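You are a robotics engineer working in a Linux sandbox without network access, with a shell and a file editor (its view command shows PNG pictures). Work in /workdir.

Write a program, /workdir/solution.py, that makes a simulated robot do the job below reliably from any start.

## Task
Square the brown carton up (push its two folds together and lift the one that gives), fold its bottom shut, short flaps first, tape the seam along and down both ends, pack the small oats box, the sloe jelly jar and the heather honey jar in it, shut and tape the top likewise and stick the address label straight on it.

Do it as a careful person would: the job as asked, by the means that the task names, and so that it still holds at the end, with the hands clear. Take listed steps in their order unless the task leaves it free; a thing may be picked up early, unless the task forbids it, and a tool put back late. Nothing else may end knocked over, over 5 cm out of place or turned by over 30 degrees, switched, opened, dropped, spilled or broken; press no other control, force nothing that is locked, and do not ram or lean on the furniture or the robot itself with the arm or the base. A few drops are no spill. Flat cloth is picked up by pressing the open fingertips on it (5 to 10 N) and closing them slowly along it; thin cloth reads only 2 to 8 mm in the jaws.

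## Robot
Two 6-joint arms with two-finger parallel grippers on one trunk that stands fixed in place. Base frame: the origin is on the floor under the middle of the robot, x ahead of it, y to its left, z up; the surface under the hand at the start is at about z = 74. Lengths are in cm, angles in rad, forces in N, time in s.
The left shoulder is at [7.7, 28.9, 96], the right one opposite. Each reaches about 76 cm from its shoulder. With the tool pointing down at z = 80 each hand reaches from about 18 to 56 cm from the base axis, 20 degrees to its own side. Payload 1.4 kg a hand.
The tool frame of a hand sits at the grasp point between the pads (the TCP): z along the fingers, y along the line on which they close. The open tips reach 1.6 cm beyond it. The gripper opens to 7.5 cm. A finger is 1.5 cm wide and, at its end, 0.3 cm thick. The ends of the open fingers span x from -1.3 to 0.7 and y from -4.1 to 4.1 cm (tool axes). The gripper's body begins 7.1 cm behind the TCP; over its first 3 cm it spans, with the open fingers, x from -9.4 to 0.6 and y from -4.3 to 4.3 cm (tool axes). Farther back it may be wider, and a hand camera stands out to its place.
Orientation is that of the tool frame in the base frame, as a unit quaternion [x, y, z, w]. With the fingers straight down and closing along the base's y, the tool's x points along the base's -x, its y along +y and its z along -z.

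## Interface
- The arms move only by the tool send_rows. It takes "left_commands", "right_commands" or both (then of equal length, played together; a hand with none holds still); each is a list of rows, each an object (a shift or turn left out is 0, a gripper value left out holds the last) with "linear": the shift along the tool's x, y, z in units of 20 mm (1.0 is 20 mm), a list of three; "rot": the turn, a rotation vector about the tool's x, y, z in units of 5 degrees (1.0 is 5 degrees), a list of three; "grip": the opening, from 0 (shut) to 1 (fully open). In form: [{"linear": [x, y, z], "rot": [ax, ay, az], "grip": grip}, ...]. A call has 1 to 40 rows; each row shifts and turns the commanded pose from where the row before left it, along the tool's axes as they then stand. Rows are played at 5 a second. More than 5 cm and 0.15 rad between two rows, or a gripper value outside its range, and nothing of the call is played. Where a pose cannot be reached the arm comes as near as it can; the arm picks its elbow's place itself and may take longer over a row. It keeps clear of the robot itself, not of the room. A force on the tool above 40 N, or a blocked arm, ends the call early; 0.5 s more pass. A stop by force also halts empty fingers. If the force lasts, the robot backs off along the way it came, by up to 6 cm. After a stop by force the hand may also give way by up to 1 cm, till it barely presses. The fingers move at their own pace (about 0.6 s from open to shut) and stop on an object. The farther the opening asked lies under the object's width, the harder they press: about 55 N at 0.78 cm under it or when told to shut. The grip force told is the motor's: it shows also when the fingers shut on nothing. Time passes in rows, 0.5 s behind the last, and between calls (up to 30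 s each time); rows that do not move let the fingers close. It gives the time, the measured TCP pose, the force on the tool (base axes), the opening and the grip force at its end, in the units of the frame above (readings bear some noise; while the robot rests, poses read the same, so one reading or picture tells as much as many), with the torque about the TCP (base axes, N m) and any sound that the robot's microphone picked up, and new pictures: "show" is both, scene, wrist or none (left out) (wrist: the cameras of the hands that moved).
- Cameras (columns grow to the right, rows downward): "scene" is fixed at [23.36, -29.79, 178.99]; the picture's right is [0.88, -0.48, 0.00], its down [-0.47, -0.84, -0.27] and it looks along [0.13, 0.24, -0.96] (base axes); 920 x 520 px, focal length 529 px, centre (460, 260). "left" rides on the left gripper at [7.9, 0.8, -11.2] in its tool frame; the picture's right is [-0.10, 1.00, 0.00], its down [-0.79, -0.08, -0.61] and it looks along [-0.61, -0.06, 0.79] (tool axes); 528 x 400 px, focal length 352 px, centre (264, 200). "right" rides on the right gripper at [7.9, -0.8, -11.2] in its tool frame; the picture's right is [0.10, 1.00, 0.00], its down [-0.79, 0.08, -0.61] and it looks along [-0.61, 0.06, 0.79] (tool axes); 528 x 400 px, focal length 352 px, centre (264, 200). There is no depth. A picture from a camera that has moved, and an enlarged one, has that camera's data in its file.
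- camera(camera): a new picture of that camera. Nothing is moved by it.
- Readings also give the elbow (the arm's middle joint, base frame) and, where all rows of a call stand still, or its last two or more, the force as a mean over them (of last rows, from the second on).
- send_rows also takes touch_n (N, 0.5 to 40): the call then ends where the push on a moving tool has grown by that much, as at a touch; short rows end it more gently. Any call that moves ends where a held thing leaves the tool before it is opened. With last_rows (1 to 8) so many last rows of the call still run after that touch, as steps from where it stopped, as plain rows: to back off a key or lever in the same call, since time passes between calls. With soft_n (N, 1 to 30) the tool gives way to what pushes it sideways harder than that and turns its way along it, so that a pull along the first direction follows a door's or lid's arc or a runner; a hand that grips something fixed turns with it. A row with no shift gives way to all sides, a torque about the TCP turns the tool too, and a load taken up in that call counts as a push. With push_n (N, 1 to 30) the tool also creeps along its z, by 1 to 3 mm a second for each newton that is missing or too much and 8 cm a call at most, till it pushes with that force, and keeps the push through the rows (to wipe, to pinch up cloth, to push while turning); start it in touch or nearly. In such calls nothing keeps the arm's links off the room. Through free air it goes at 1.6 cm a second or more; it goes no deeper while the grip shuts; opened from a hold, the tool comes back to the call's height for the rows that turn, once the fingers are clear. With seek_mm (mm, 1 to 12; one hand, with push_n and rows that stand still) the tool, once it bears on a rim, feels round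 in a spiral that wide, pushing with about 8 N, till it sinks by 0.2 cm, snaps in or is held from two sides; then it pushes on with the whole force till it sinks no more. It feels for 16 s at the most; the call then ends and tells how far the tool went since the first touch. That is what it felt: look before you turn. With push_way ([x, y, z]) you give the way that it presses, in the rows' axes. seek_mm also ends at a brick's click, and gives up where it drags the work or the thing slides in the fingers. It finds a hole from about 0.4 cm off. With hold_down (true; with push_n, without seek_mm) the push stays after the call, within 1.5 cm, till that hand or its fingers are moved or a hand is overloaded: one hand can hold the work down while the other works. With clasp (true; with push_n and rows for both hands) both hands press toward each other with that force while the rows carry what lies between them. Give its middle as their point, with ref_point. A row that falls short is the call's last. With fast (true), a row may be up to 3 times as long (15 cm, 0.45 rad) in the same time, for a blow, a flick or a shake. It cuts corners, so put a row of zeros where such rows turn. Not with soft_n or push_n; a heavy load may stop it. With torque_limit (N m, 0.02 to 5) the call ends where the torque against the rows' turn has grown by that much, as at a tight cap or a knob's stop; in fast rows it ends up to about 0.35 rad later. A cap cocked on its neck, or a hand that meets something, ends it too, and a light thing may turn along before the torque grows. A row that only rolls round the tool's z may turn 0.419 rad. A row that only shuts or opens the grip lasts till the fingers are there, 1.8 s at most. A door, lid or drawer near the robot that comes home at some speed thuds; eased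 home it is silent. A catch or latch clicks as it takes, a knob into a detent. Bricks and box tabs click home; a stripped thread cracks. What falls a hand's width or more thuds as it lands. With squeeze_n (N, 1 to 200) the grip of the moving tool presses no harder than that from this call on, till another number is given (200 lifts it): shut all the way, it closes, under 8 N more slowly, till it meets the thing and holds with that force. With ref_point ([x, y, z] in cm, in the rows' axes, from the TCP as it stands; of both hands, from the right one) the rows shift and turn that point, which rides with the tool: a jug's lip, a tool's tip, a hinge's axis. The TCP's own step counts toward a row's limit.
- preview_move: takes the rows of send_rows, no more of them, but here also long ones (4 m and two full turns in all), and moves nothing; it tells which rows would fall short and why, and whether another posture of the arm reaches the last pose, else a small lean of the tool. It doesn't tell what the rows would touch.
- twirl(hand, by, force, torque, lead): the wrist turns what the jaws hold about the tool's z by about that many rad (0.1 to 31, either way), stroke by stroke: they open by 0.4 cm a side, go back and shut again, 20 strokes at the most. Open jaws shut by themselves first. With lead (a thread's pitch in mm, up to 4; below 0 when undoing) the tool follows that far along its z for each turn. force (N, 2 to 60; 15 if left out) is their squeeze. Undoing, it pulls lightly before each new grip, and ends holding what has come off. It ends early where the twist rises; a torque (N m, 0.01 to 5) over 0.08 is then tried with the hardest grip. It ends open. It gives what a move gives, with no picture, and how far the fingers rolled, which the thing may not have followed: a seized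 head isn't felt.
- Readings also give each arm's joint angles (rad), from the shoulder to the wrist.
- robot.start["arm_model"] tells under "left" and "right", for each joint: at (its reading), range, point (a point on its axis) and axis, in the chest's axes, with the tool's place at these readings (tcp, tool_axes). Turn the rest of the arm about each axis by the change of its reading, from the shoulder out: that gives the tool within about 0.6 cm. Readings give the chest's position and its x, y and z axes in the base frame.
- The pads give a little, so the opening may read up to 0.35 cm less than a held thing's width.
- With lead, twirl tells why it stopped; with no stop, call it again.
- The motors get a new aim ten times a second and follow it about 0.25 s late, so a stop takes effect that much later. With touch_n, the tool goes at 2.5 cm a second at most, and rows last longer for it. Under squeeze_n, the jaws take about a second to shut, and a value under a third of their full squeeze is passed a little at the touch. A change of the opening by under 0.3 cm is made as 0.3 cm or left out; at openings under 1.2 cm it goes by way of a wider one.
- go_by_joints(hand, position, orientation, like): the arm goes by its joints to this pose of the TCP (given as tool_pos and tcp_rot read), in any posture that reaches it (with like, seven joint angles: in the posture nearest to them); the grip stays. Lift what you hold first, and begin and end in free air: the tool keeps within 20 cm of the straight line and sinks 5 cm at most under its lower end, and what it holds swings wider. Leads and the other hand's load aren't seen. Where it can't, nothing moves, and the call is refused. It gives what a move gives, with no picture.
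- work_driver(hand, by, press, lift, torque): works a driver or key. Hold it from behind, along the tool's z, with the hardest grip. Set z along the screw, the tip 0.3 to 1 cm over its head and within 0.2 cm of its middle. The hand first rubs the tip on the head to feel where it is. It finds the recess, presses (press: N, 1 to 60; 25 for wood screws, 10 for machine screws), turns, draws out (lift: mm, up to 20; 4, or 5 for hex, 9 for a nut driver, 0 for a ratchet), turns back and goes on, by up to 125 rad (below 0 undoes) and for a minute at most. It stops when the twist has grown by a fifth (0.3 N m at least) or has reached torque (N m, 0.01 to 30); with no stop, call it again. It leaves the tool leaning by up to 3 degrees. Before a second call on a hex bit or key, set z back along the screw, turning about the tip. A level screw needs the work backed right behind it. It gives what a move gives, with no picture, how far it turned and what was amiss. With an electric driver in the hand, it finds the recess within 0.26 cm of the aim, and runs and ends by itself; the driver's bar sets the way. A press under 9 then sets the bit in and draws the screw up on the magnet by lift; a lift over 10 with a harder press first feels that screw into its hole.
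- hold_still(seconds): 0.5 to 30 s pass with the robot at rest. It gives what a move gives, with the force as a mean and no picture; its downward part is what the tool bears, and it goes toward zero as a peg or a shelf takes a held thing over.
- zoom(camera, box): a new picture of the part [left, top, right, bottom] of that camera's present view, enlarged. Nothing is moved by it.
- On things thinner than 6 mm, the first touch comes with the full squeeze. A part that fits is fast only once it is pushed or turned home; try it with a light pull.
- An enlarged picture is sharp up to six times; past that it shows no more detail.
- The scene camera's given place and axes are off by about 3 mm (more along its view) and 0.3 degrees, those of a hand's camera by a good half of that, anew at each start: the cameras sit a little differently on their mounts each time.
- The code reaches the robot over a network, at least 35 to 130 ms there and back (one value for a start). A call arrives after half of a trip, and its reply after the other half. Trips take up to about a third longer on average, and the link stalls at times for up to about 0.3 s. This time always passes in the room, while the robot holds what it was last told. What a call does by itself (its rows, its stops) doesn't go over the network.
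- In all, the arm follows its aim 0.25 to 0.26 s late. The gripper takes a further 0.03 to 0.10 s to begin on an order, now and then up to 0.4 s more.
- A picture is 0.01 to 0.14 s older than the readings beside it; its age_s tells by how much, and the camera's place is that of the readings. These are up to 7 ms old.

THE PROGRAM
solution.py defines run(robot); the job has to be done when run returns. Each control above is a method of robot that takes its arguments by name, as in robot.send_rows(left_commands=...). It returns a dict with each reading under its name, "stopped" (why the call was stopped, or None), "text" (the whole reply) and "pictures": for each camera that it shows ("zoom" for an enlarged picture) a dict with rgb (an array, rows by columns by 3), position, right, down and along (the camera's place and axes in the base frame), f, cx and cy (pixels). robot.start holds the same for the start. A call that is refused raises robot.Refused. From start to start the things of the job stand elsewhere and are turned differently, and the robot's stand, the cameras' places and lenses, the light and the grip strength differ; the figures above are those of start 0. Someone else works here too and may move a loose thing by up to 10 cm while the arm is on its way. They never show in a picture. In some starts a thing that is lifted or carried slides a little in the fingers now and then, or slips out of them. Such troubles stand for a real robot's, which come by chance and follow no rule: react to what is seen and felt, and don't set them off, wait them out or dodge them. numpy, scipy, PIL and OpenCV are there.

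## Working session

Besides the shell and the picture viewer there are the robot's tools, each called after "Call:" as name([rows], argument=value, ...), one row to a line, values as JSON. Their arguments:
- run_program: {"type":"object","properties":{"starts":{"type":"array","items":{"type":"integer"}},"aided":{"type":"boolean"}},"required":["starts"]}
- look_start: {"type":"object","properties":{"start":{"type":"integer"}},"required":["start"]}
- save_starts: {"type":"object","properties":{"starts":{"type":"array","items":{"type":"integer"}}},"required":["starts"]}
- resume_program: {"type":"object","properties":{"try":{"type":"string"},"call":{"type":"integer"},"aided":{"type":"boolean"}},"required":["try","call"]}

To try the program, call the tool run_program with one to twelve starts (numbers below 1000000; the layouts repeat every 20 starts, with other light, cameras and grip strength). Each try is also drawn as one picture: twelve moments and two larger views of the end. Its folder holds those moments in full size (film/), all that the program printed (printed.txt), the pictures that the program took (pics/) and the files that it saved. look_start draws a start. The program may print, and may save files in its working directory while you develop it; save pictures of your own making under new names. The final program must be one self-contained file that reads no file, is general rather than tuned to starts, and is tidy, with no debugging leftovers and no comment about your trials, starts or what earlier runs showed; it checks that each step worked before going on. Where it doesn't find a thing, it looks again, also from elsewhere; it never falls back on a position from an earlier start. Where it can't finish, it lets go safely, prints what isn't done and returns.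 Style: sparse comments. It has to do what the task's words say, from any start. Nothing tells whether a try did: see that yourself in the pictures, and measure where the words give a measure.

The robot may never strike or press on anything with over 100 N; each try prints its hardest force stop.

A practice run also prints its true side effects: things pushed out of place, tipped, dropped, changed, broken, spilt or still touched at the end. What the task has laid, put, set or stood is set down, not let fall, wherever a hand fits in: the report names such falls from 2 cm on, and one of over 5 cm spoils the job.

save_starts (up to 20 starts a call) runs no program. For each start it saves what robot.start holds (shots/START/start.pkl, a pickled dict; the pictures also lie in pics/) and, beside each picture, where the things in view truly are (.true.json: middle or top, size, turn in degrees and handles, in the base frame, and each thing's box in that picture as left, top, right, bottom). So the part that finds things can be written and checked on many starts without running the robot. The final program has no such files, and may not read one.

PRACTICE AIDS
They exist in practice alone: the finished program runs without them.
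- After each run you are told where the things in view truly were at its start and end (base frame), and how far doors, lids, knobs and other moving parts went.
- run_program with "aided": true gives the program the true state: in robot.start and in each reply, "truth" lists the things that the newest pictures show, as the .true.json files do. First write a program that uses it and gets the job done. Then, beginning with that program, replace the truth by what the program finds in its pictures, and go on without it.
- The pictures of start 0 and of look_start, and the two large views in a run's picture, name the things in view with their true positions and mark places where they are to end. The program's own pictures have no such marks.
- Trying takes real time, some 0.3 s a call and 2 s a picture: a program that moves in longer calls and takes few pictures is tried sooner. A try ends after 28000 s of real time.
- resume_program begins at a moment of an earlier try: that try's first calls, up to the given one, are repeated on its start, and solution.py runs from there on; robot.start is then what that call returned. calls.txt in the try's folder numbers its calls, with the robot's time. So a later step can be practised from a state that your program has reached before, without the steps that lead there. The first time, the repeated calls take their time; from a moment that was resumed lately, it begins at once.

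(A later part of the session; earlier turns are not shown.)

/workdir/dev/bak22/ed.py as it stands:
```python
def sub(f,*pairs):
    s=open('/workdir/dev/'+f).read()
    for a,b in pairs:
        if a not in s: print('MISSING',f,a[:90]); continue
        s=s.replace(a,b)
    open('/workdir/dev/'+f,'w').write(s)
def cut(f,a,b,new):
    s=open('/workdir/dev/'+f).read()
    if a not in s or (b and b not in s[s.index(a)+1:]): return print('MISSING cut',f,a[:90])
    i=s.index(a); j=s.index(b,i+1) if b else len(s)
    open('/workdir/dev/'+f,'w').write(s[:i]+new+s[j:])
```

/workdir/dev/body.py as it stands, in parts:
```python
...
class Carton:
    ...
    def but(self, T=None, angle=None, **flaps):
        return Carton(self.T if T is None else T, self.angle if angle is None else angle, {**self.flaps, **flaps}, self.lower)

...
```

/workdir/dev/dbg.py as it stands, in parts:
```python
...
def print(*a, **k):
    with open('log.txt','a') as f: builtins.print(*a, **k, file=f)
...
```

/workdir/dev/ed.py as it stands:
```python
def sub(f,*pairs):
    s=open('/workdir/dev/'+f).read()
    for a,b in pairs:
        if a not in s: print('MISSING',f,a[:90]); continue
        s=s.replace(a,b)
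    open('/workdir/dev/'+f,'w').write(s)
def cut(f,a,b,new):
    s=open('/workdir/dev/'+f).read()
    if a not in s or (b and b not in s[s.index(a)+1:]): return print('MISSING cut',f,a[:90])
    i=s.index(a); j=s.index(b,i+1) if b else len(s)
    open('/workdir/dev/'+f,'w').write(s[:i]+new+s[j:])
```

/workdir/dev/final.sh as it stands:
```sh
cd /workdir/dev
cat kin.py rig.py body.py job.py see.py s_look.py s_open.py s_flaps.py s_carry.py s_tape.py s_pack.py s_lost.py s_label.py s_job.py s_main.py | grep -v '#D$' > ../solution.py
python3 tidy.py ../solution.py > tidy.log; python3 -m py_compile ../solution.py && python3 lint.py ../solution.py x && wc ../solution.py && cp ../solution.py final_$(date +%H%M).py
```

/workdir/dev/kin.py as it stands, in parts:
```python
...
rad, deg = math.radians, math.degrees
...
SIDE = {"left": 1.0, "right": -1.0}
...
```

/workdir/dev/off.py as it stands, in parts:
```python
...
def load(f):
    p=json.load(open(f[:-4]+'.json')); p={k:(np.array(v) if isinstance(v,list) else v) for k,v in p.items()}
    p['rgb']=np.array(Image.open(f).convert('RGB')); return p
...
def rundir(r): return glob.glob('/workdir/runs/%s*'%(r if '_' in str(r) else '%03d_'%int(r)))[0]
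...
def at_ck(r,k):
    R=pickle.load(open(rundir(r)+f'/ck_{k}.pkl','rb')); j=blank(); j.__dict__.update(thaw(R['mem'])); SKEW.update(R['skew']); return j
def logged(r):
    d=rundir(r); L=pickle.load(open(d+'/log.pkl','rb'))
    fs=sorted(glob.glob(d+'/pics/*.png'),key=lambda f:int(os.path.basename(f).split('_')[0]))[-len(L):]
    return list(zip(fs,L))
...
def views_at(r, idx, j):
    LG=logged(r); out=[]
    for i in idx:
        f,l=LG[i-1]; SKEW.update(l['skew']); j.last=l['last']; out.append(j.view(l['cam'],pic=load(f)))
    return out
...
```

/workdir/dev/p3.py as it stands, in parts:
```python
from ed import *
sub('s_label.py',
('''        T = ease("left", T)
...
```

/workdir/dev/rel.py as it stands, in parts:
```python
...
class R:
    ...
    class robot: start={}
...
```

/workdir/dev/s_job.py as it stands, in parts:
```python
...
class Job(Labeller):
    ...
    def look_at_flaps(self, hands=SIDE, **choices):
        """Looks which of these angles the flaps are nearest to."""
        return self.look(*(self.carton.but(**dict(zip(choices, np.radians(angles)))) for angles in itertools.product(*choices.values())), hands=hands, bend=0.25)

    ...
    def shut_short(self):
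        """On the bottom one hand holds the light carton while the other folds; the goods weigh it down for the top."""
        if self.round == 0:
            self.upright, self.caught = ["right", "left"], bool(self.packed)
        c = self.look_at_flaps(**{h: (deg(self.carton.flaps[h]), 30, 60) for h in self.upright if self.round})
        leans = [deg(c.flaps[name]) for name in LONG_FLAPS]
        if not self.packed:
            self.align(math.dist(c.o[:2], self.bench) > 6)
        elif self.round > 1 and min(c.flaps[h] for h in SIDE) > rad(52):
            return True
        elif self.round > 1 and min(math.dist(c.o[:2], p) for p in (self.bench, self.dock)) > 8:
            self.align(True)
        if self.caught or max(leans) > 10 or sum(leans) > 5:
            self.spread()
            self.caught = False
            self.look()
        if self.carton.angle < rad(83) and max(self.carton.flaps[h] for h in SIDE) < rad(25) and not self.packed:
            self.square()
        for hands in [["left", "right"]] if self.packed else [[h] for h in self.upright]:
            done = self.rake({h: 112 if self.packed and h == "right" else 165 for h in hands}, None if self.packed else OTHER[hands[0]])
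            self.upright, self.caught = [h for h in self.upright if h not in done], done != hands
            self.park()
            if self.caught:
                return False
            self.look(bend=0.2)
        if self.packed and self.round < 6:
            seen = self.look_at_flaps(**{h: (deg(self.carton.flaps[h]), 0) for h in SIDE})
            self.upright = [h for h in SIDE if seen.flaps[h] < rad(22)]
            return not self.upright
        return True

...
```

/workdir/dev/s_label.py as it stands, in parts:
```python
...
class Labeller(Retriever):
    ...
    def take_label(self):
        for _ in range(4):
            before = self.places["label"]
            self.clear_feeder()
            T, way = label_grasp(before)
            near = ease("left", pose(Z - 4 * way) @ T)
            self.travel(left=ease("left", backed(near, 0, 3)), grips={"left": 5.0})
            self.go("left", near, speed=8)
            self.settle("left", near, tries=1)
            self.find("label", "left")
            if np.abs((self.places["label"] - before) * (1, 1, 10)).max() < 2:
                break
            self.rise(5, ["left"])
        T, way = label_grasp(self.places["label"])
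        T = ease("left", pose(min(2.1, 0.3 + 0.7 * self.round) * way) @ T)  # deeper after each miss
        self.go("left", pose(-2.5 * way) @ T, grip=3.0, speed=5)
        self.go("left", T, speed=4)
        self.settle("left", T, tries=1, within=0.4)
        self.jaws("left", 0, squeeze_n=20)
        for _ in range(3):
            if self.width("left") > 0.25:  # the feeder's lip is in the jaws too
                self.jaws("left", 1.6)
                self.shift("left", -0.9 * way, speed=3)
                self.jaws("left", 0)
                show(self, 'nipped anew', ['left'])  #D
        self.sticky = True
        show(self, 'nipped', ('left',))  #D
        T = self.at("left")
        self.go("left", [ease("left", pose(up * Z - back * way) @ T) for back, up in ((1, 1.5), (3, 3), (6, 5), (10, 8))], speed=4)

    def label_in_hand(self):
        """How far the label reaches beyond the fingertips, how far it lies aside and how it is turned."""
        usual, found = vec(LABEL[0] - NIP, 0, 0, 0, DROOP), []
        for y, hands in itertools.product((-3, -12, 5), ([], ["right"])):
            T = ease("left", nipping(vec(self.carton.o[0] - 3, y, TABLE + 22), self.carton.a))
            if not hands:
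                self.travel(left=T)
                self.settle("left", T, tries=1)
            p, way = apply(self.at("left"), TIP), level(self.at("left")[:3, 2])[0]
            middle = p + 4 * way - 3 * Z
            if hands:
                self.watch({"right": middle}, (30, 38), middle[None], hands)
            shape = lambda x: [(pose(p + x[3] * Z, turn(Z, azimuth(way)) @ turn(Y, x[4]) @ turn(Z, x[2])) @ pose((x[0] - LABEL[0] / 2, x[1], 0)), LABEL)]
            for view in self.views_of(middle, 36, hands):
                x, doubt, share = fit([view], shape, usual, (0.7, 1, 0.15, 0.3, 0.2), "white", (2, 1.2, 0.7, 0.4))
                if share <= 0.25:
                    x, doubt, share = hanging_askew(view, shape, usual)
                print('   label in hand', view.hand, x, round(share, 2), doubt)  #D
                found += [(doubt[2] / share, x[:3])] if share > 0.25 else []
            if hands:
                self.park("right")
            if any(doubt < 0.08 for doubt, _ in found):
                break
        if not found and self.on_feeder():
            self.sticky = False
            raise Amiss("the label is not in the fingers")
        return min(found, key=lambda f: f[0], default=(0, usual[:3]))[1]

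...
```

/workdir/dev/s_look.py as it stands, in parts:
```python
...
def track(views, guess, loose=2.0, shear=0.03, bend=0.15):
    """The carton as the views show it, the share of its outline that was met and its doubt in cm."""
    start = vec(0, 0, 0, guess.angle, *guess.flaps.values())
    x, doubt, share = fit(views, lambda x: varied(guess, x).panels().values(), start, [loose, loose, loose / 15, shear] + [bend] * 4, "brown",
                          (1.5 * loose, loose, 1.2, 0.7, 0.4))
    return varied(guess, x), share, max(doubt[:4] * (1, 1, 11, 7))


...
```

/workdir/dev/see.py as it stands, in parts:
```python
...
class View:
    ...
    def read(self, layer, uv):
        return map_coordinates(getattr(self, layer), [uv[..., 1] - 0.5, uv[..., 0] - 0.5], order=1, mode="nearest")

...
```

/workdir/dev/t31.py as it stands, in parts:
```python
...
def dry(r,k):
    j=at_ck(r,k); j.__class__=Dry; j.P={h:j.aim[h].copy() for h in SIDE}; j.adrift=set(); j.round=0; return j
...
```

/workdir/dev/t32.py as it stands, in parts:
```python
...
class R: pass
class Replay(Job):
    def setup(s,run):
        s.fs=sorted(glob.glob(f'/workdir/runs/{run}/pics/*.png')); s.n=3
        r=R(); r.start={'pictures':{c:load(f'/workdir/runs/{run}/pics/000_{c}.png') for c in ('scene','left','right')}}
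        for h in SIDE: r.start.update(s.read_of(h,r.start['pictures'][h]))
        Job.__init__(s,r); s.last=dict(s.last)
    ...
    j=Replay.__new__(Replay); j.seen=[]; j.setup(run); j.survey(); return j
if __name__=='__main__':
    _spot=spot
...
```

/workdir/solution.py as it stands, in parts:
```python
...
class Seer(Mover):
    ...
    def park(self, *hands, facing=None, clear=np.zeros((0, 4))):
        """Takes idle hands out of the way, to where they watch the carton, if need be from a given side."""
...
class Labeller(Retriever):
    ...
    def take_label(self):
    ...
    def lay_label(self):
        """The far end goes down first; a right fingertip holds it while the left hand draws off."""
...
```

```bash
cd /workdir/dev; python3 - <<'E'
from ed import *
sub('s_label.py',('min(2.1, 0.3 + 0.7 * self.round)','min(2.2, 0.5 + 0.7 * self.round)'),
('if any(doubt < 0.08 for doubt, _ in found):','if any(doubt < 0.08 and abs(x[2]) < 0.3 for doubt, x in found):'),
('return min(found, key=lambda f: f[0], default=(0, usual[:3]))[1]','return min(found[-2:], key=lambda f: f[0], default=(0, usual[:3]))[1]'))
E
cat > t37.py <<'E'
exec(open('t32.py').read().split("if __name__")[0])
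for r in sorted(glob.glob('/workdir/runs/165_start2*'))[:9]:
    r=os.path.basename(r)
    try:
        for k in range(14,19):
            j=at_ck(r,k); c=j.carton
            if len(j.packed)==3 and min(c.flaps[h] for h in SIDE)>0.3: break
        R_=pickle.load(open(rundir(r)+f'/ck_{k}.pkl','rb')); LG=logged(r)
        tm=j.last['time'] if 'last' in j.__dict__ else None
        if tm is None: print(r,R_.keys()); tm=R_.get('time')
        idx=[i+1 for i,(f,l) in enumerate(LG) if l['last']['time']<=tm+0.01][-3:]
        j.robot=R(); j.robot.start={'pictures':{}}
        vs=views_at(r,idx,j)
        print(r,k,[round(deg(c.flaps[h])) for h in SIDE],[os.path.basename(LG[i-1][0]) for i in idx],[[round(track(vs,c.but(**{h:a}),0.5)[1],2) for a in (rad(62),0)] for h in SIDE])
    except Exception as e: print(r,'ERR',repr(e))
E
timeout 50 python3 t37.py
```

```text
165_start200 16 [88, 67] ['524_zoom.png', '525_left.png', '526_right.png'] [[0.6, 0.6], [0.63, 0.55]]
165_start201 16 [88, 64] ['529_zoom.png', '530_left.png', '531_right.png'] [[0.66, 0.71], [0.66, 0.63]]
165_start203 16 [88, 66] ['560_zoom.png', '561_left.png', '562_right.png'] [[0.68, 0.68], [0.69, 0.6]]
165_start204 16 [88, 61] ['558_zoom.png', '559_left.png', '560_right.png'] [[0.54, 0.56], [0.56, 0.51]]
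165_start206 16 [88, 66] ['734_zoom.png', '735_left.png', '736_right.png'] [[0.57, 0.57], [0.58, 0.61]]
165_start207 16 [88, 66] ['557_zoom.png', '558_left.png', '559_right.png'] [[0.59, 0.52], [0.61, 0.6]]
165_start209 16 [88, 64] ['550_zoom.png', '551_left.png', '552_right.png'] [[0.7, 0.65], [0.7, 0.69]]
165_start211 16 [88, 55] ['556_zoom.png', '557_left.png', '558_right.png'] [[0.69, 0.7], [0.68, 0.63]]
165_start213 16 [88, 64] ['622_zoom.png', '623_left.png', '624_right.png'] [[0.58, 0.54], [0.56, 0.58]]
```

```bash
cd /workdir/dev; python3 - <<'E'
from ed import *
sub('s_job.py',('''        if self.packed and self.round < 6:
            seen = self.look_at_flaps(**{h: (deg(self.carton.flaps[h]), 0) for h in SIDE})
            self.upright = [h for h in SIDE if seen.flaps[h] < rad(22)]
            return not self.upright
''',''),
('elif self.round > 1 and min(c.flaps[h] for h in SIDE) > rad(52):','elif self.round > 4 and min(c.flaps[h] for h in SIDE) > rad(52):'))
E
cat > t38.py <<'E'
exec(open('t31.py').read().split("for r in ('164")[0])
j=dry('164_start203',19); j.park(); j.find=lambda *a,**k:None
for j.round in (0,3): j.take_label()
j.lay_label(); print('label ok')
E
timeout 60 python3 t38.py | tail -2; ./final.sh; cd ..; python3 -m pyflakes solution.py; python3 -c "import solution; print('ok')"; diff dev/final_167.py solution.py
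```

```text
   cam right [ -0.  -10.1  36.6] eye [ 31. -27. 118.] tip [ 31. -15. 109.]
label ok
never used: ['__dict__', 'filled', 'gold', 'packet', 'run', 'scarlet']
  2581  18408 139105 ../solution.py
ok
2081c2081
<             if k and like > max(0.45, 0.58 - 0.05 * k):
---
>             if like > (1, 0.53, 0.48, 0.45, 0.33)[k]:
2197a2198,2205
> def hanging_askew(view, shape, usual):
>     """The best fit of a label that has turned in the fingers or hangs by a corner; only a clear one counts."""
>     fits = [fit([view], shape, usual + (0.7, aside, skew, 0, 0), (1.2, 2, 0.25, 0.4, 0.2), "white", (3, 2, 1.2, 0.7, 0.4))
>             for aside in (-2.5, 0, 2.5) for skew in (-0.5, 0, 0.5)]
>     x, doubt, share = max(fits, key=lambda f: f[2])
>     return x, doubt, share * (share > 0.45)
> 
> 
2228c2236
<         T = ease("left", T)
---
>         T = ease("left", pose(min(2.2, 0.5 + 0.7 * self.round) * way) @ T)  # deeper after each miss
2256a2265,2266
>                 if share <= 0.25:
>                     x, doubt, share = hanging_askew(view, shape, usual)
2260c2270
<             if any(doubt < 0.08 for doubt, _ in found):
---
>             if any(doubt < 0.08 and abs(x[2]) < 0.3 for doubt, x in found):
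2265c2275
<         return min(found, key=lambda f: f[0], default=(0, usual[:3]))[1]
---
>         return min(found[-2:], key=lambda f: f[0], default=(0, usual[:3]))[1]
2426a2437,2440
>         elif self.round > 4 and min(c.flaps[h] for h in SIDE) > rad(52):
>             return True
>         elif self.round > 1 and min(math.dist(c.o[:2], p) for p in (self.bench, self.dock)) > 8:
>             self.align(True)
python3.13: No module named pyflakes
```

Call:
run_program(starts=[340,341,343,345,347,349,351,354,357,359])

```text
start 340: the program ran to its end; ended at 970 s after 686 calls; force stops 0; side effects: none; picture: runs/168_start340/film.png
truly, at the start (base frame, cm): small oats box middle [27.4, 16.5, 75.8], turned 49.0 degrees; brown carton inside top [35.2, -15.6, 81.8], turned -102.0 degrees; sloe jelly jar middle [29.7, 4.3, 77.1], turned 36.0 degrees; heather honey jar middle [37.1, 23.5, 77.1], turned -93.0 degrees; address label middle [51.0, 15.4, 81.5], turned -59.0 degrees; brown carton left bottom flap middle [32.0, -11.3, 74.8], turned to 0.0 degrees (shut 90.0, open 0.0); brown carton front bottom flap middle [30.9, -14.6, 74.2], turned to 0.0 degrees (shut 90.0, open 0.0); brown carton left wall middle [40.3, -13.1, 74.8], turned to 2.0 degrees (shut 90.0, open 0.0); brown carton back bottom flap middle [27.7, -29.3, 75.1], turned to 0.0 degrees (shut 90.0, open 0.0); brown carton back wall middle [36.3, -31.2, 75.1], turned to 178.0 degrees (shut 90.0, open 0.0); brown carton left top flap middle [48.6, -15.0, 74.8], turned to 0.0 degrees (shut 90.0, open 0.0); brown carton front top flap middle [48.2, -18.5, 74.2], turned to 0.0 degrees (shut 90.0, open 0.0); brown carton back top flap middle [45.0, -33.1, 75.1], turned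 to 0.0 degrees (shut 90.0, open 0.0); label feeder middle [53.2, 16.7, 77.7], turned -59.0 degrees
truly, at the end (base frame, cm): brown carton middle [45.1, -13.7, 79.2], turned -73.0 degrees; address label middle [35.2, -17.2, 84.5], turned -164.0 degrees; brown carton right top flap middle [39.8, -23.3, 83.8], turned to 91.4 degrees (shut 90.0, open 0.0); brown carton back top flap middle [34.2, -17.6, 84.3], turned to 90.2 degrees (shut 90.0, open 0.0); brown carton back wall middle [30.6, -18.7, 79.2], turned to 92.5 degrees (shut 90.0, open 0.0); brown carton right wall middle [41.0, -26.9, 79.2], turned to 87.5 degrees (shut 90.0, open 0.0); brown carton left top flap middle [35.9, -9.1, 83.9], turned to 89.9 degrees (shut 90.0, open 0.0); brown carton front top flap middle [41.5, -14.8, 84.3], turned to 90.2 degrees (shut 90.0, open 0.0); brown carton left wall middle [34.7, -5.5, 79.2], turned to 87.5 degrees (shut 90.0, open 0.0); red tape gun middle [45.9, -57.8, 76.9], turned 20.0 degrees; label feeder middle [53.2, 16.7, 77.7], turned -59.0 degrees
truly, parts that move: brown carton left bottom flap turns from 90 (shut) to 0 (open) degrees: 0 at the start, -0.6 to 169.3 on the way, 89.7 at the end; brown carton front bottom flap turns from 90 (shut) to 0 (open) degrees: 0 at the start, -1.6 to 90.4 on the way, 90 at the end; brown carton left wall turns from 90 (shut) to 0 (open) degrees: 2 at the start, 2 to 135 on the way, 87.5 at the end; brown carton back bottom flap turns from 90 (shut) to 0 (open) degrees: 0 at the start, -7.7 to 90.3 on the way, 90 at the end; brown carton back wall turns from 90 (shut) to 0 (open) degrees: 178 at the start, 45 to 178 on the way, 92.5 at the end; brown carton left top flap turns from 90 (shut) to 0 (open) degrees: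 0 at the start, -53.4 to 111.8 on the way, 89.9 at the end; brown carton front top flap turns from 90 (shut) to 0 (open) degrees: 0 at the start, -21.2 to 90.3 on the way, 90.2 at the end; brown carton back top flap turns from 90 (shut) to 0 (open) degrees: 0 at the start, -24.1 to 90.3 on the way, 90.2 at the end
Next: find the things.
Next: make room.
Next: open the carton.
Next: stand it up.
Next: square it.
Next: fold the bottom's short flaps.
Next: fold and tape the bottom's long flaps.
Next: turn the carton round.
Next: tape the bottom down its other end.
Next: lay it on its side.
Next: stand it on its bottom.
Next: bend its flaps out.
Next: pack the oats.
Next: pack the sloe.
Next: pack the honey.
Next: fold the top's short flaps.
Next: fold and tape the top's long flaps.
Next: turn the carton round.
Next: tape the top down its other end.
Next: stick the label on.
Done.

start 341: the program ran to its end; ended at 1144 s after 718 calls; force stops 0; side effects: none; picture: runs/168_start341/film.png
truly, at the start (base frame, cm): brown carton middle [40.1, -21.4, 74.2], turned -64.0 degrees; small oats box middle [34.3, -2.8, 75.8], turned 89.0 degrees; brown carton inside top [36.1, -23.3, 81.8], turned -64.0 degrees; sloe jelly jar middle [27.0, 19.0, 77.1], turned 145.0 degrees; heather honey jar middle [26.5, 9.5, 77.1], turned -51.0 degrees; address label middle [44.1, 1.3, 81.5], turned -84.0 degrees; brown carton left bottom flap middle [30.9, -21.9, 74.8], turned to 0.0 degrees (shut 90.0, open 0.0); brown carton front bottom flap middle [32.1, -25.3, 74.2], turned to 0.0 degrees (shut 90.0, open 0.0); brown carton left wall middle [38.5, -18.2, 74.8], turned to 2.0 degrees (shut 90.0, open 0.0); label feeder middle [46.7, 1.6, 77.7], turned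 -84.0 degrees; brown carton left top flap middle [46.2, -14.6, 74.8], turned to 0.0 degrees (shut 90.0, open 0.0); brown carton back bottom flap middle [38.6, -38.8, 75.1], turned to 0.0 degrees (shut 90.0, open 0.0); brown carton front top flap middle [48.1, -17.6, 74.2], turned to 0.0 degrees (shut 90.0, open 0.0); brown carton back wall middle [46.6, -34.9, 75.1], turned to 178.0 degrees (shut 90.0, open 0.0); brown carton back top flap middle [54.6, -31.1, 75.1], turned to 0.0 degrees (shut 90.0, open 0.0); carton leaflet middle [71.9, -32.1, 87.3], turned -77.0 degrees
truly, at the end (base frame, cm): brown carton middle [44.6, -19.4, 79.2], turned -84.0 degrees; address label middle [34.2, -20.3, 84.5], turned -176.0 degrees; brown carton back top flap middle [33.1, -20.3, 84.3], turned to 90.2 degrees (shut 90.0, open 0.0); brown carton right top flap middle [37.8, -27.4, 83.7], turned to 92.7 degrees (shut 90.0, open 0.0); brown carton back wall middle [29.3, -20.7, 79.2], turned to 89.2 degrees (shut 90.0, open 0.0); brown carton right wall middle [38.1, -31.2, 79.2], turned to 90.8 degrees (shut 90.0, open 0.0); brown carton front top flap middle [40.8, -19.8, 84.3], turned to 90.2 degrees (shut 90.0, open 0.0); brown carton left top flap middle [36.1, -12.7, 83.9], turned to 89.9 degrees (shut 90.0, open 0.0); brown carton left wall middle [35.8, -8.9, 79.2], turned to 90.8 degrees (shut 90.0, open 0.0); label feeder middle [46.7, 1.6, 77.7], turned -84.0 degrees
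truly, parts that move: brown carton left bottom flap turns from 90 (shut) to 0 (open) degrees: 0 at the start, -1.2 to 169.2 on the way, 89.7 at the end; brown carton front bottom flap turns from 90 (shut) to 0 (open) degrees: 0 at the start, -1.3 to 90.4 on the way, 90 at the end; brown carton left wall turns from 90 (shut) to 0 (open) degrees: 2 at the start, 2 to 135 on the way, 90.8 at the end; brown carton left top flap turns from 90 (shut) to 0 (open) degrees: 0 at the start, -59.9 to 112 on the way, 89.9 at the end; brown carton back bottom flap turns from 90 (shut) to 0 (open) degrees: 0 at the start, -9.5 to 90.4 on the way, 90 at the end; brown carton front top flap turns from 90 (shut) to 0 (open) degrees: 0 at the start, -20.1 to 90.3 on the way, 90.2 at the end; brown carton back wall turns from 90 (shut) to 0 (open) degrees: 178 at the start, 45 to 178 on the way, 89.2 at the end; brown carton back top flap turns from 90 (shut) to 0 (open) degrees: 0 at the start, -22.4 to 90.3 on the way, 90.2 at the end
Next: find the things.
Next: make room.
Next: open the carton.
Next: stand it up.
Next: square it.
Next: fold the bottom's short flaps.
Next: fold and tape the bottom's long flaps.
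Next: turn the carton round.
Next: tape the bottom down its other end.
Next: lay it on its side.
Next: stand it on its bottom.
Next: bend its flaps out.
Next: pack the oats.
Next: pack the sloe.
Next: pack the honey.
Next: fold the top's short flaps.
Next: fold and tape the top's long flaps.
Next: turn the carton round.
Next: tape the top down its other end.
Next: stick the label on.
Done.

start 343: the program ran to its end; ended at 1029 s after 705 calls; force stops 0; side effects: none; picture: runs/168_start343/film.png
truly, at the start (base frame, cm): brown carton middle [41.6, -11.0, 74.2], turned -82.0 degrees; small oats box middle [35.7, 31.1, 75.8], turned 81.0 degrees; brown carton inside top [37.1, -11.6, 81.8], turned -82.0 degrees; sloe jelly jar middle [40.1, 8.2, 77.1], turned -162.0 degrees; heather honey jar middle [53.6, 11.1, 77.1], turned -24.0 degrees; address label middle [46.5, 25.1, 81.5], turned -107.0 degrees; label feeder middle [49.0, 24.3, 77.7], turned -107.0 degrees; brown carton left bottom flap middle [32.7, -8.7, 74.8], turned to 0.0 degrees (shut 90.0, open 0.0); brown carton front bottom flap middle [32.8, -12.3, 74.2], turned to 0.0 degrees (shut 90.0, open 0.0); brown carton left wall middle [41.1, -7.5, 74.8], turned to 2.0 degrees (shut 90.0, open 0.0); brown carton back bottom flap middle [34.9, -27.1, 75.1], turned to 0.0 degrees (shut 90.0, open 0.0); brown carton back wall middle [43.7, -25.8, 75.1], turned to 178.0 degrees (shut 90.0, open 0.0); brown carton left top flap middle [49.5, -6.3, 74.8], turned to 0.0 degrees (shut 90.0, open 0.0); brown carton front top flap middle [50.4, -9.7, 74.2], turned to 0.0 degrees (shut 90.0, open 0.0); brown carton back top flap middle [52.5, -24.6, 75.1], turned to 0.0 degrees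 (shut 90.0, open 0.0)
truly, at the end (base frame, cm): brown carton middle [47.1, -11.4, 79.2], turned -81.0 degrees; address label middle [36.9, -13.3, 84.5], turned -174.0 degrees; brown carton right top flap middle [40.5, -20.2, 83.7], turned to 92.8 degrees (shut 90.0, open 0.0); brown carton right wall middle [41.2, -23.9, 79.2], turned to 87.6 degrees (shut 90.0, open 0.0); brown carton back top flap middle [35.8, -13.8, 84.3], turned to 90.3 degrees (shut 90.0, open 0.0); brown carton back wall middle [32.0, -14.4, 79.2], turned to 92.4 degrees (shut 90.0, open 0.0); brown carton left top flap middle [38.6, -5.6, 83.9], turned to 89.9 degrees (shut 90.0, open 0.0); brown carton front top flap middle [43.3, -12.0, 84.3], turned to 90.2 degrees (shut 90.0, open 0.0); brown carton left wall middle [37.8, -1.8, 79.2], turned to 87.6 degrees (shut 90.0, open 0.0); red tape gun middle [50.8, -53.7, 76.9], turned 27.0 degrees; label feeder middle [49.0, 24.3, 77.7], turned -107.0 degrees
truly, parts that move: brown carton left bottom flap turns from 90 (shut) to 0 (open) degrees: 0 at the start, -2.1 to 165.5 on the way, 89.7 at the end; brown carton front bottom flap turns from 90 (shut) to 0 (open) degrees: 0 at the start, -1 to 90.3 on the way, 90 at the end; brown carton left wall turns from 90 (shut) to 0 (open) degrees: 2 at the start, 2 to 135 on the way, 87.6 at the end; brown carton back bottom flap turns from 90 (shut) to 0 (open) degrees: 0 at the start, -8.5 to 90.3 on the way, 90 at the end; brown carton back wall turns from 90 (shut) to 0 (open) degrees: 178 at the start, 45 to 178 on the way, 92.4 at the end; brown carton left top flap turns from 90 (shut) to 0 (open) degrees: 0 at the start, -49.9 to 111.9 on the way, 89.9 at the end; brown carton front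 top flap turns from 90 (shut) to 0 (open) degrees: 0 at the start, -20.3 to 90.3 on the way, 90.2 at the end; brown carton back top flap turns from 90 (shut) to 0 (open) degrees: 0 at the start, -24.7 to 90.3 on the way, 90.3 at the end
Next: find the things.
Next: make room.
Next: open the carton.
Next: stand it up.
Next: square it.
Next: fold the bottom's short flaps.
Next: fold and tape the bottom's long flaps.
Next: turn the carton round.
Next: tape the bottom down its other end.
Next: lay it on its side.
Next: stand it on its bottom.
Next: bend its flaps out.
Next: pack the oats.
Next: pack the sloe.
Next: pack the honey.
Next: fold the top's short flaps.
Next: fold and tape the top's long flaps.
Next: turn the carton round.
Next: tape the top down its other end.
Next: stick the label on.
Done.

start 345: the program ran to its end; ended at 1072 s after 646 calls; force stops 0; side effects: none; picture: runs/168_start345/film.png
truly, at the start (base frame, cm): brown carton middle [26.2, -29.3, 74.2], turned -81.0 degrees; small oats box middle [33.4, -0.5, 75.8], turned -38.0 degrees; brown carton inside top [21.8, -30.1, 81.8], turned -81.0 degrees; sloe jelly jar middle [21.3, 6.8, 77.1], turned -121.0 degrees; heather honey jar middle [33.5, 17.6, 77.1], turned -169.0 degrees; address label middle [51.1, 2.1, 81.5], turned -78.0 degrees; brown carton front top flap middle [35.0, -27.9, 74.2], turned to 0.0 degrees (shut 90.0, open 0.0); brown carton left top flap middle [34.0, -24.5, 74.8], turned to 0.0 degrees (shut 90.0, open 0.0); brown carton left wall middle [25.7, -25.9, 74.8], turned to 2.0 degrees (shut 90.0, open 0.0); brown carton back top flap middle [37.4, -42.7, 75.1], turned to 0.0 degrees (shut 90.0, open 0.0); brown carton back wall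 middle [28.7, -44.1, 75.1], turned to 178.0 degrees (shut 90.0, open 0.0); brown carton right top flap middle [37.6, -46.2, 74.4], turned to -0.0 degrees (shut 90.0, open 0.0); brown carton left bottom flap middle [17.3, -27.2, 74.8], turned to 0.0 degrees (shut 90.0, open 0.0); brown carton front bottom flap middle [17.5, -30.8, 74.2], turned to 0.0 degrees (shut 90.0, open 0.0); brown carton right wall middle [29.2, -47.6, 74.4], turned to 2.0 degrees (shut 90.0, open 0.0); brown carton back bottom flap middle [19.9, -45.6, 75.1], turned to 0.0 degrees (shut 90.0, open 0.0)
truly, at the end (base frame, cm): brown carton middle [25.4, -11.5, 79.2], turned 101.0 degrees; small oats box middle [45.1, 16.1, 75.8], turned -81.0 degrees; brown carton inside top [33.0, -10.1, 74.8], turned 101.0 degrees; sloe jelly jar middle [30.8, 27.3, 77.1], turned -120.0 degrees; heather honey jar middle [33.5, 17.6, 77.1], turned -169.0 degrees; address label middle [51.1, 2.1, 81.5], turned -78.0 degrees; brown carton left top flap middle [35.4, -22.6, 87.4], turned to -24.4 degrees (shut 90.0, open 0.0); brown carton front top flap middle [25.5, -11.5, 88.1], turned to 1.3 degrees (shut 90.0, open 0.0); brown carton right top flap middle [30.6, 2.3, 87.5], turned to -21.1 degrees (shut 90.0, open 0.0); brown carton left wall middle [35.1, -21.0, 79.2], turned to 89.6 degrees (shut 90.0, open 0.0); brown carton back top flap middle [40.5, -8.5, 88.1], turned to 0.7 degrees (shut 90.0, open 0.0); brown carton right wall middle [30.9, 1.0, 79.2], turned to 89.6 degrees (shut 90.0, open 0.0); brown carton left bottom flap middle [34.4, -17.3, 74.6], turned to 90.4 degrees (shut 90.0, open 0.0); brown carton back wall middle [40.5, -8.5, 79.2], turned to 90.4 degrees (shut 90.0, open 0.0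); brown carton front bottom flap middle [29.2, -10.8, 74.2], turned to 90.3 degrees (shut 90.0, open 0.0); brown carton back bottom flap middle [36.8, -9.3, 74.2], turned to 90.3 degrees (shut 90.0, open 0.0)
truly, parts that move: brown carton front top flap turns from 90 (shut) to 0 (open) degrees: 0 at the start, -0.1 to 5 on the way, 1.3 at the end; brown carton left top flap turns from 90 (shut) to 0 (open) degrees: 0 at the start, -53.1 to 5.3 on the way, -24.4 at the end; brown carton left wall turns from 90 (shut) to 0 (open) degrees: 2 at the start, 2 to 135 on the way, 89.6 at the end; brown carton back top flap turns from 90 (shut) to 0 (open) degrees: 0 at the start, -1.4 to 2.1 on the way, 0.7 at the end; brown carton back wall turns from 90 (shut) to 0 (open) degrees: 178 at the start, 45 to 178 on the way, 90.4 at the end; brown carton right top flap turns from 90 (shut) to 0 (open) degrees: -0 at the start, -47.1 to -0 on the way, -21.1 at the end; brown carton left bottom flap turns from 90 (shut) to 0 (open) degrees: 0 at the start, -1.9 to 168.6 on the way, 90.4 at the end; brown carton front bottom flap turns from 90 (shut) to 0 (open) degrees: 0 at the start, -20.5 to 90.4 on the way, 90.3 at the end
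Next: find the things.
Next: make room.
Next: open the carton.
Next: stand it up.
Next: square it.
Next: fold the bottom's short flaps.
Next: fold and tape the bottom's long flaps.
Next: turn the carton round.
Next: tape the bottom down its other end.
Next: lay it on its side.
Next: stand it on its bottom.
Next: bend its flaps out.
Next: pack the oats.
Try 1 failed: a way was out of reach.
Try 2 failed: a way was out of reach.
Try 3 failed: a way was out of reach.
Try 4 failed: a way was out of reach.
Try 5 failed: a way was out of reach.
Try 6 failed: a way was out of reach.
Try 7 failed: a way was out of reach.
Try 8 failed: a way was out of reach.
Could not pack the oats: a way was out of reach.
Not done: pack the oats; pack the sloe; pack the honey; fold the top's short flaps; fold and tape the top's long flaps; turn the carton round; tape the top down its other end; stick the label on

start 347: the program ran to its end; ended at 1197 s after 810 calls; force stops 1, the hardest at 42 N; side effects: none; picture: runs/168_start347/film.png
truly, at the start (base frame, cm): brown carton middle [38.3, -16.7, 74.2], turned -110.0 degrees; small oats box middle [46.3, 27.3, 75.8], turned 80.0 degrees; brown carton inside top [34.1, -15.2, 81.8], turned -110.0 degrees; sloe jelly jar middle [28.2, 15.1, 77.1], turned -118.0 degrees; heather honey jar middle [23.0, 27.1, 77.1], turned 69.0 degrees; address label middle [45.1, 9.6, 81.5], turned -124.0 degrees; brown carton left bottom flap middle [31.5, -10.5, 74.8], turned to 0.0 degrees (shut 90.0, open 0.0); brown carton front bottom flap middle [29.9, -13.7, 74.2], turned to 0.0 degrees (shut 90.0, open 0.0); brown carton left wall middle [39.5, -13.4, 74.8], turned to 2.0 degrees (shut 90.0, open 0.0); brown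 carton back bottom flap middle [24.8, -27.8, 75.1], turned to 0.0 degrees (shut 90.0, open 0.0); label feeder middle [47.3, 8.1, 77.7], turned -124.0 degrees; brown carton left top flap middle [47.5, -16.3, 74.8], turned to 0.0 degrees (shut 90.0, open 0.0); brown carton front top flap middle [46.6, -19.7, 74.2], turned to 0.0 degrees (shut 90.0, open 0.0); brown carton back wall middle [33.2, -30.8, 75.1], turned to 178.0 degrees (shut 90.0, open 0.0); brown carton back top flap middle [41.6, -33.8, 75.1], turned to 0.0 degrees (shut 90.0, open 0.0)
truly, at the end (base frame, cm): brown carton middle [47.4, -11.2, 79.2], turned -83.0 degrees; address label middle [37.0, -12.9, 84.5], turned -173.0 degrees; brown carton right top flap middle [40.6, -19.7, 83.8], turned to 91.3 degrees (shut 90.0, open 0.0); brown carton right wall middle [41.2, -23.5, 79.2], turned to 88.2 degrees (shut 90.0, open 0.0); brown carton back top flap middle [36.0, -13.0, 84.3], turned to 90.3 degrees (shut 90.0, open 0.0); brown carton back wall middle [32.2, -13.5, 79.2], turned to 91.8 degrees (shut 90.0, open 0.0); brown carton right bottom flap middle [40.6, -19.7, 74.5], turned to 89.7 degrees (shut 90.0, open 0.0); brown carton left top flap middle [39.0, -5.0, 83.9], turned to 89.9 degrees (shut 90.0, open 0.0); brown carton front top flap middle [43.6, -11.7, 84.3], turned to 90.2 degrees (shut 90.0, open 0.0); red tape gun middle [44.0, -55.6, 76.9], turned 26.0 degrees; brown carton left wall middle [38.5, -1.2, 79.2], turned to 88.2 degrees (shut 90.0, open 0.0); label feeder middle [47.8, 9.0, 77.7], turned -121.0 degrees
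truly, parts that move: brown carton left bottom flap turns from 90 (shut) to 0 (open) degrees: 0 at the start, -2.2 to 168.3 on the way, 89.7 at the end; brown carton front bottom flap turns from 90 (shut) to 0 (open) degrees: 0 at the start, -2.3 to 90.4 on the way, 90 at the end; brown carton left wall turns from 90 (shut) to 0 (open) degrees: 2 at the start, 2 to 135 on the way, 88.2 at the end; brown carton back bottom flap turns from 90 (shut) to 0 (open) degrees: 0 at the start, -8.7 to 90.4 on the way, 90 at the end; brown carton left top flap turns from 90 (shut) to 0 (open) degrees: 0 at the start, -53.6 to 111.9 on the way, 89.9 at the end; brown carton front top flap turns from 90 (shut) to 0 (open) degrees: 0 at the start, -19.4 to 90.3 on the way, 90.2 at the end; brown carton back wall turns from 90 (shut) to 0 (open) degrees: 178 at the start, 45 to 178 on the way, 91.8 at the end; brown carton back top flap turns from 90 (shut) to 0 (open) degrees: 0 at the start, -21.5 to 90.4 on the way, 90.3 at the end
Next: find the things.
Next: make room.
Next: open the carton.
Try 1 failed: it did not work.
Try 2 failed: stopped in row 11 (right hand): the force on the tool passed its limit at 42 N (the readings are from after the stop); the commanded pose is now the measured one.
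Try 3 failed: the carton has been moved.
Try 4 failed: it did not work.
Next: stand it up.
Next: square it.
Next: fold the bottom's short flaps.
Next: fold and tape the bottom's long flaps.
Next: turn the carton round.
Next: tape the bottom down its other end.
Next: lay it on its side.
Next: stand it on its bottom.
Next: bend its flaps out.
Next: pack the oats.
Next: pack the sloe.
Next: pack the honey.
Next: fold the top's short flaps.
Next: fold and tape the top's long flaps.
Next: turn the carton round.
Next: tape the top down its other end.
Next: stick the label on.
Done.

start 349: the program ran to its end; ended at 1183 s after 775 calls; force stops 0; side effects: none; picture: runs/168_start349/film.png
truly, at the start (base frame, cm): brown carton middle [43.7, -22.5, 74.2], turned -68.0 degrees; small oats box middle [35.0, 12.3, 75.8], turned 74.0 degrees; brown carton inside top [39.6, -24.2, 81.8], turned -68.0 degrees; sloe jelly jar middle [29.6, -1.8, 77.1], turned -122.0 degrees; heather honey jar middle [41.3, 0.0, 77.1], turned -61.0 degrees; address label middle [55.3, 7.7, 81.5], turned -96.0 degrees; brown carton left bottom flap middle [34.5, -22.5, 74.8], turned to 0.0 degrees (shut 90.0, open 0.0); brown carton front bottom flap middle [35.5, -25.9, 74.2], turned to 0.0 degrees (shut 90.0, open 0.0); brown carton left wall middle [42.4, -19.3, 74.8], turned to 2.0 degrees (shut 90.0, open 0.0); brown carton back bottom flap middle [41.1, -39.7, 75.1], turned to 0.0 degrees (shut 90.0, open 0.0); brown carton back wall middle [49.4, -36.4, 75.1], turned to 178.0 degrees (shut 90.0, open 0.0); brown carton left top flap middle [50.3, -16.1, 74.8], turned to 0.0 degrees (shut 90.0, open 0.0); brown carton front top flap middle [51.9, -19.2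, 74.2], turned to 0.0 degrees (shut 90.0, open 0.0); brown carton back top flap middle [57.6, -33.1, 75.1], turned to 0.0 degrees (shut 90.0, open 0.0)
truly, at the end (base frame, cm): brown carton middle [45.9, -11.9, 79.2], turned -83.0 degrees; address label middle [35.8, -12.9, 84.5], turned -173.0 degrees; brown carton right top flap middle [39.1, -20.5, 83.9], turned to 90.3 degrees (shut 90.0, open 0.0); brown carton right wall middle [39.7, -24.3, 79.2], turned to 87.4 degrees (shut 90.0, open 0.0); brown carton back top flap middle [34.5, -14.0, 84.3], turned to 90.3 degrees (shut 90.0, open 0.0); brown carton back wall middle [30.8, -14.5, 79.2], turned to 92.6 degrees (shut 90.0, open 0.0); brown carton left top flap middle [37.5, -5.8, 83.9], turned to 89.9 degrees (shut 90.0, open 0.0); brown carton front top flap middle [42.1, -12.3, 84.3], turned to 90.2 degrees (shut 90.0, open 0.0); brown carton left wall middle [36.9, -2.1, 79.2], turned to 87.4 degrees (shut 90.0, open 0.0); red tape gun middle [48.2, -63.1, 76.9], turned 32.0 degrees; label feeder middle [57.9, 7.4, 77.7], turned -96.0 degrees
truly, parts that move: brown carton left bottom flap turns from 90 (shut) to 0 (open) degrees: 0 at the start, -0.2 to 172 on the way, 89.7 at the end; brown carton front bottom flap turns from 90 (shut) to 0 (open) degrees: 0 at the start, -20.8 to 90.4 on the way, 90 at the end; brown carton left wall turns from 90 (shut) to 0 (open) degrees: 2 at the start, 2 to 135 on the way, 87.4 at the end; brown carton back bottom flap turns from 90 (shut) to 0 (open) degrees: 0 at the start, -13.1 to 90.3 on the way, 90 at the end; brown carton back wall turns from 90 (shut) to 0 (open) degrees: 178 at the start, 45 to 178 on the way, 92.6 at the end; brown carton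 left top flap turns from 90 (shut) to 0 (open) degrees: 0 at the start, -51.7 to 111.9 on the way, 89.9 at the end; brown carton front top flap turns from 90 (shut) to 0 (open) degrees: 0 at the start, -19.2 to 90.3 on the way, 90.2 at the end; brown carton back top flap turns from 90 (shut) to 0 (open) degrees: 0 at the start, -21.6 to 90.3 on the way, 90.3 at the end
Next: find the things.
Next: make room.
Next: open the carton.
Next: stand it up.
Next: square it.
Next: fold the bottom's short flaps.
Try 1 failed: it did not work.
Next: fold and tape the bottom's long flaps.
Next: turn the carton round.
Next: tape the bottom down its other end.
Next: lay it on its side.
Next: stand it on its bottom.
Next: bend its flaps out.
Next: pack the oats.
Next: pack the sloe.
Next: pack the honey.
Next: fold the top's short flaps.
Next: fold and tape the top's long flaps.
Next: turn the carton round.
Next: tape the top down its other end.
Next: stick the label on.
Done.

start 351: the program ran to its end; ended at 1119 s after 761 calls; force stops 0; side effects: none; picture: runs/168_start351/film.png
truly, at the start (base frame, cm): brown carton middle [34.8, -8.5, 74.2], turned -86.0 degrees; small oats box middle [41.6, 27.6, 75.8], turned 144.0 degrees; brown carton inside top [30.4, -8.9, 81.8], turned -86.0 degrees; sloe jelly jar middle [34.0, 12.8, 77.1], turned -140.0 degrees; heather honey jar middle [44.4, 17.6, 77.1], turned 138.0 degrees; address label middle [56.8, 24.7, 81.5], turned -103.0 degrees; brown carton left wall middle [34.5, -5.0, 74.8], turned to 2.0 degrees (shut 90.0, open 0.0); brown carton left bottom flap middle [26.1, -5.7, 74.8], turned to 0.0 degrees (shut 90.0, open 0.0); brown carton front bottom flap middle [25.9, -9.2, 74.2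], turned to 0.0 degrees (shut 90.0, open 0.0); brown carton back wall middle [35.9, -23.5, 75.1], turned to 178.0 degrees (shut 90.0, open 0.0); brown carton left top flap middle [43.0, -4.4, 74.8], turned to 0.0 degrees (shut 90.0, open 0.0); brown carton front top flap middle [43.7, -7.8, 74.2], turned to 0.0 degrees (shut 90.0, open 0.0); brown carton back bottom flap middle [27.1, -24.1, 75.1], turned to 0.0 degrees (shut 90.0, open 0.0); brown carton back top flap middle [44.8, -22.8, 75.1], turned to 0.0 degrees (shut 90.0, open 0.0); label feeder middle [59.4, 24.1, 77.7], turned -103.0 degrees; red tape gun middle [43.7, -40.9, 76.9], turned 12.0 degrees
truly, at the end (base frame, cm): brown carton middle [46.2, -12.3, 79.2], turned -84.0 degrees; address label middle [35.7, -13.7, 84.6], turned -175.0 degrees; brown carton right top flap middle [39.2, -20.7, 83.8], turned to 91.4 degrees (shut 90.0, open 0.0); brown carton right wall middle [39.7, -24.4, 79.2], turned to 87.5 degrees (shut 90.0, open 0.0); red tape gun middle [42.8, -40.3, 76.9], turned 32.0 degrees; brown carton back top flap middle [34.8, -14.0, 84.3], turned to 90.2 degrees (shut 90.0, open 0.0); brown carton back wall middle [31.0, -14.4, 79.2], turned to 92.5 degrees (shut 90.0, open 0.0); brown carton right bottom flap middle [39.2, -20.7, 74.5], turned to 89.7 degrees (shut 90.0, open 0.0); brown carton left top flap middle [38.1, -6.0, 83.9], turned to 89.9 degrees (shut 90.0, open 0.0); brown carton front top flap middle [42.4, -12.6, 84.3], turned to 90.2 degrees (shut 90.0, open 0.0); brown carton left wall middle [37.5, -2.2, 79.2], turned to 87.5 degrees (shut 90.0, open 0.0)
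truly, parts that move: brown carton left wall turns from 90 (shut) to 0 (open) degrees: 2 at the start, 2 to 135 on the way, 87.5 at the end; brown carton left bottom flap turns from 90 (shut) to 0 (open) degrees: 0 at the start, -2 to 169.7 on the way, 89.7 at the end; brown carton front bottom flap turns from 90 (shut) to 0 (open) degrees: 0 at the start, -20.9 to 90.4 on the way, 90 at the end; brown carton back wall turns from 90 (shut) to 0 (open) degrees: 178 at the start, 45 to 178 on the way, 92.5 at the end; brown carton left top flap turns from 90 (shut) to 0 (open) degrees: 0 at the start, -51.3 to 111.9 on the way, 89.9 at the end; brown carton front top flap turns from 90 (shut) to 0 (open) degrees: 0 at the start, -20.3 to 90.3 on the way, 90.2 at the end; brown carton back bottom flap turns from 90 (shut) to 0 (open) degrees: 0 at the start, -13 to 90.3 on the way, 90 at the end; brown carton back top flap turns from 90 (shut) to 0 (open) degrees: 0 at the start, -23.5 to 90.4 on the way, 90.2 at the end
Next: find the things.
Next: make room.
Next: open the carton.
Next: stand it up.
Next: square it.
Next: fold the bottom's short flaps.
Next: fold and tape the bottom's long flaps.
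Next: turn the carton round.
Next: tape the bottom down its other end.
Next: lay it on its side.
Next: stand it on its bottom.
Next: bend its flaps out.
Next: pack the oats.
Next: pack the sloe.
Next: pack the honey.
Next: fold the top's short flaps.
Next: fold and tape the top's long flaps.
Next: turn the carton round.
Next: tape the top down its other end.
Next: stick the label on.
Done.

start 354: the program ran to its end; ended at 1142 s after 773 calls; force stops 0; side effects: none; picture: runs/168_start354/film.png
truly, at the start (base frame, cm): brown carton middle [51.8, -15.5, 74.2], turned -90.0 degrees; small oats box middle [58.0, 0.4, 75.8], turned -177.0 degrees; brown carton inside top [47.3, -15.5, 81.8], turned -90.0 degrees; sloe jelly jar middle [53.6, 17.6, 77.1], turned 177.0 degrees; heather honey jar middle [46.6, 7.9, 77.1], turned -158.0 degrees; address label middle [62.8, 13.0, 81.5], turned -90.0 degrees; brown carton left bottom flap middle [43.3, -12.0, 74.8], turned to 0.0 degrees (shut 90.0, open 0.0); brown carton front bottom flap middle [42.9, -15.5, 74.2], turned to 0.0 degrees (shut 90.0, open 0.0); brown carton back bottom flap middle [42.9, -30.5, 75.1], turned to 0.0 degrees (shut 90.0, open 0.0); brown carton left wall middle [51.8, -12.0, 74.8], turned to 2.0 degrees (shut 90.0, open 0.0); brown carton back wall middle [51.8, -30.5, 75.1], turned to 178.0 degrees (shut 90.0, open 0.0); brown carton left top flap middle [60.3, -12.0, 74.8], turned to 0.0 degrees (shut 90.0, open 0.0); brown carton front top flap middle [60.7, -15.5, 74.2], turned to 0.0 degrees (shut 90.0, open 0.0); label feeder middle [65.4, 13.0, 77.7], turned -90.0 degrees; brown carton back top flap middle [60.7, -30.5, 75.1], turned to 0.0 degrees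 (shut 90.0, open 0.0)
truly, at the end (base frame, cm): brown carton middle [50.5, -11.4, 79.2], turned -81.0 degrees; address label middle [40.1, -13.7, 84.5], turned -173.0 degrees; brown carton right top flap middle [44.0, -20.3, 83.8], turned to 91.5 degrees (shut 90.0, open 0.0); brown carton right wall middle [44.8, -24.0, 79.2], turned to 87.4 degrees (shut 90.0, open 0.0); brown carton back top flap middle [39.2, -14.0, 84.3], turned to 90.1 degrees (shut 90.0, open 0.0); brown carton back wall middle [35.4, -14.6, 79.2], turned to 92.6 degrees (shut 90.0, open 0.0); brown carton left top flap middle [41.9, -5.7, 83.9], turned to 89.8 degrees (shut 90.0, open 0.0); brown carton left wall middle [41.2, -2.0, 79.2], turned to 87.4 degrees (shut 90.0, open 0.0); brown carton front top flap middle [46.7, -12.1, 84.3], turned to 90.1 degrees (shut 90.0, open 0.0); red tape gun middle [54.0, -57.8, 76.9], turned 33.0 degrees
truly, parts that move: brown carton left bottom flap turns from 90 (shut) to 0 (open) degrees: 0 at the start, -0.7 to 164.6 on the way, 89.7 at the end; brown carton front bottom flap turns from 90 (shut) to 0 (open) degrees: 0 at the start, -2.9 to 90.4 on the way, 90 at the end; brown carton back bottom flap turns from 90 (shut) to 0 (open) degrees: 0 at the start, -8.7 to 90.3 on the way, 90 at the end; brown carton left wall turns from 90 (shut) to 0 (open) degrees: 2 at the start, 2 to 135 on the way, 87.4 at the end; brown carton back wall turns from 90 (shut) to 0 (open) degrees: 178 at the start, 45 to 178 on the way, 92.6 at the end; brown carton left top flap turns from 90 (shut) to 0 (open) degrees: 0 at the start, -54.5 to 112.6 on the way, 89.8 at the end; brown carton front top flap turns from 90 (shut) to 0 (open) degrees: 0 at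 the start, -21.7 to 90.3 on the way, 90.1 at the end; brown carton back top flap turns from 90 (shut) to 0 (open) degrees: 0 at the start, -19.4 to 90.3 on the way, 90.1 at the end
Next: find the things.
Next: make room.
Next: open the carton.
Next: stand it up.
Next: square it.
Next: fold the bottom's short flaps.
Next: fold and tape the bottom's long flaps.
Try 1 failed: the back flap does not go down.
Try 2 failed: the hand does not get down to the gun.
Next: turn the carton round.
Next: tape the bottom down its other end.
Next: lay it on its side.
Next: stand it on its bottom.
Next: bend its flaps out.
Next: pack the oats.
Next: pack the sloe.
Next: pack the honey.
Next: fold the top's short flaps.
Next: fold and tape the top's long flaps.
Next: turn the carton round.
Next: tape the top down its other end.
Next: stick the label on.
Done.

start 357: the program ran to its end; ended at 1418 s after 975 calls; force stops 1, the hardest at 40 N; side effects: none; picture: runs/168_start357/film.png
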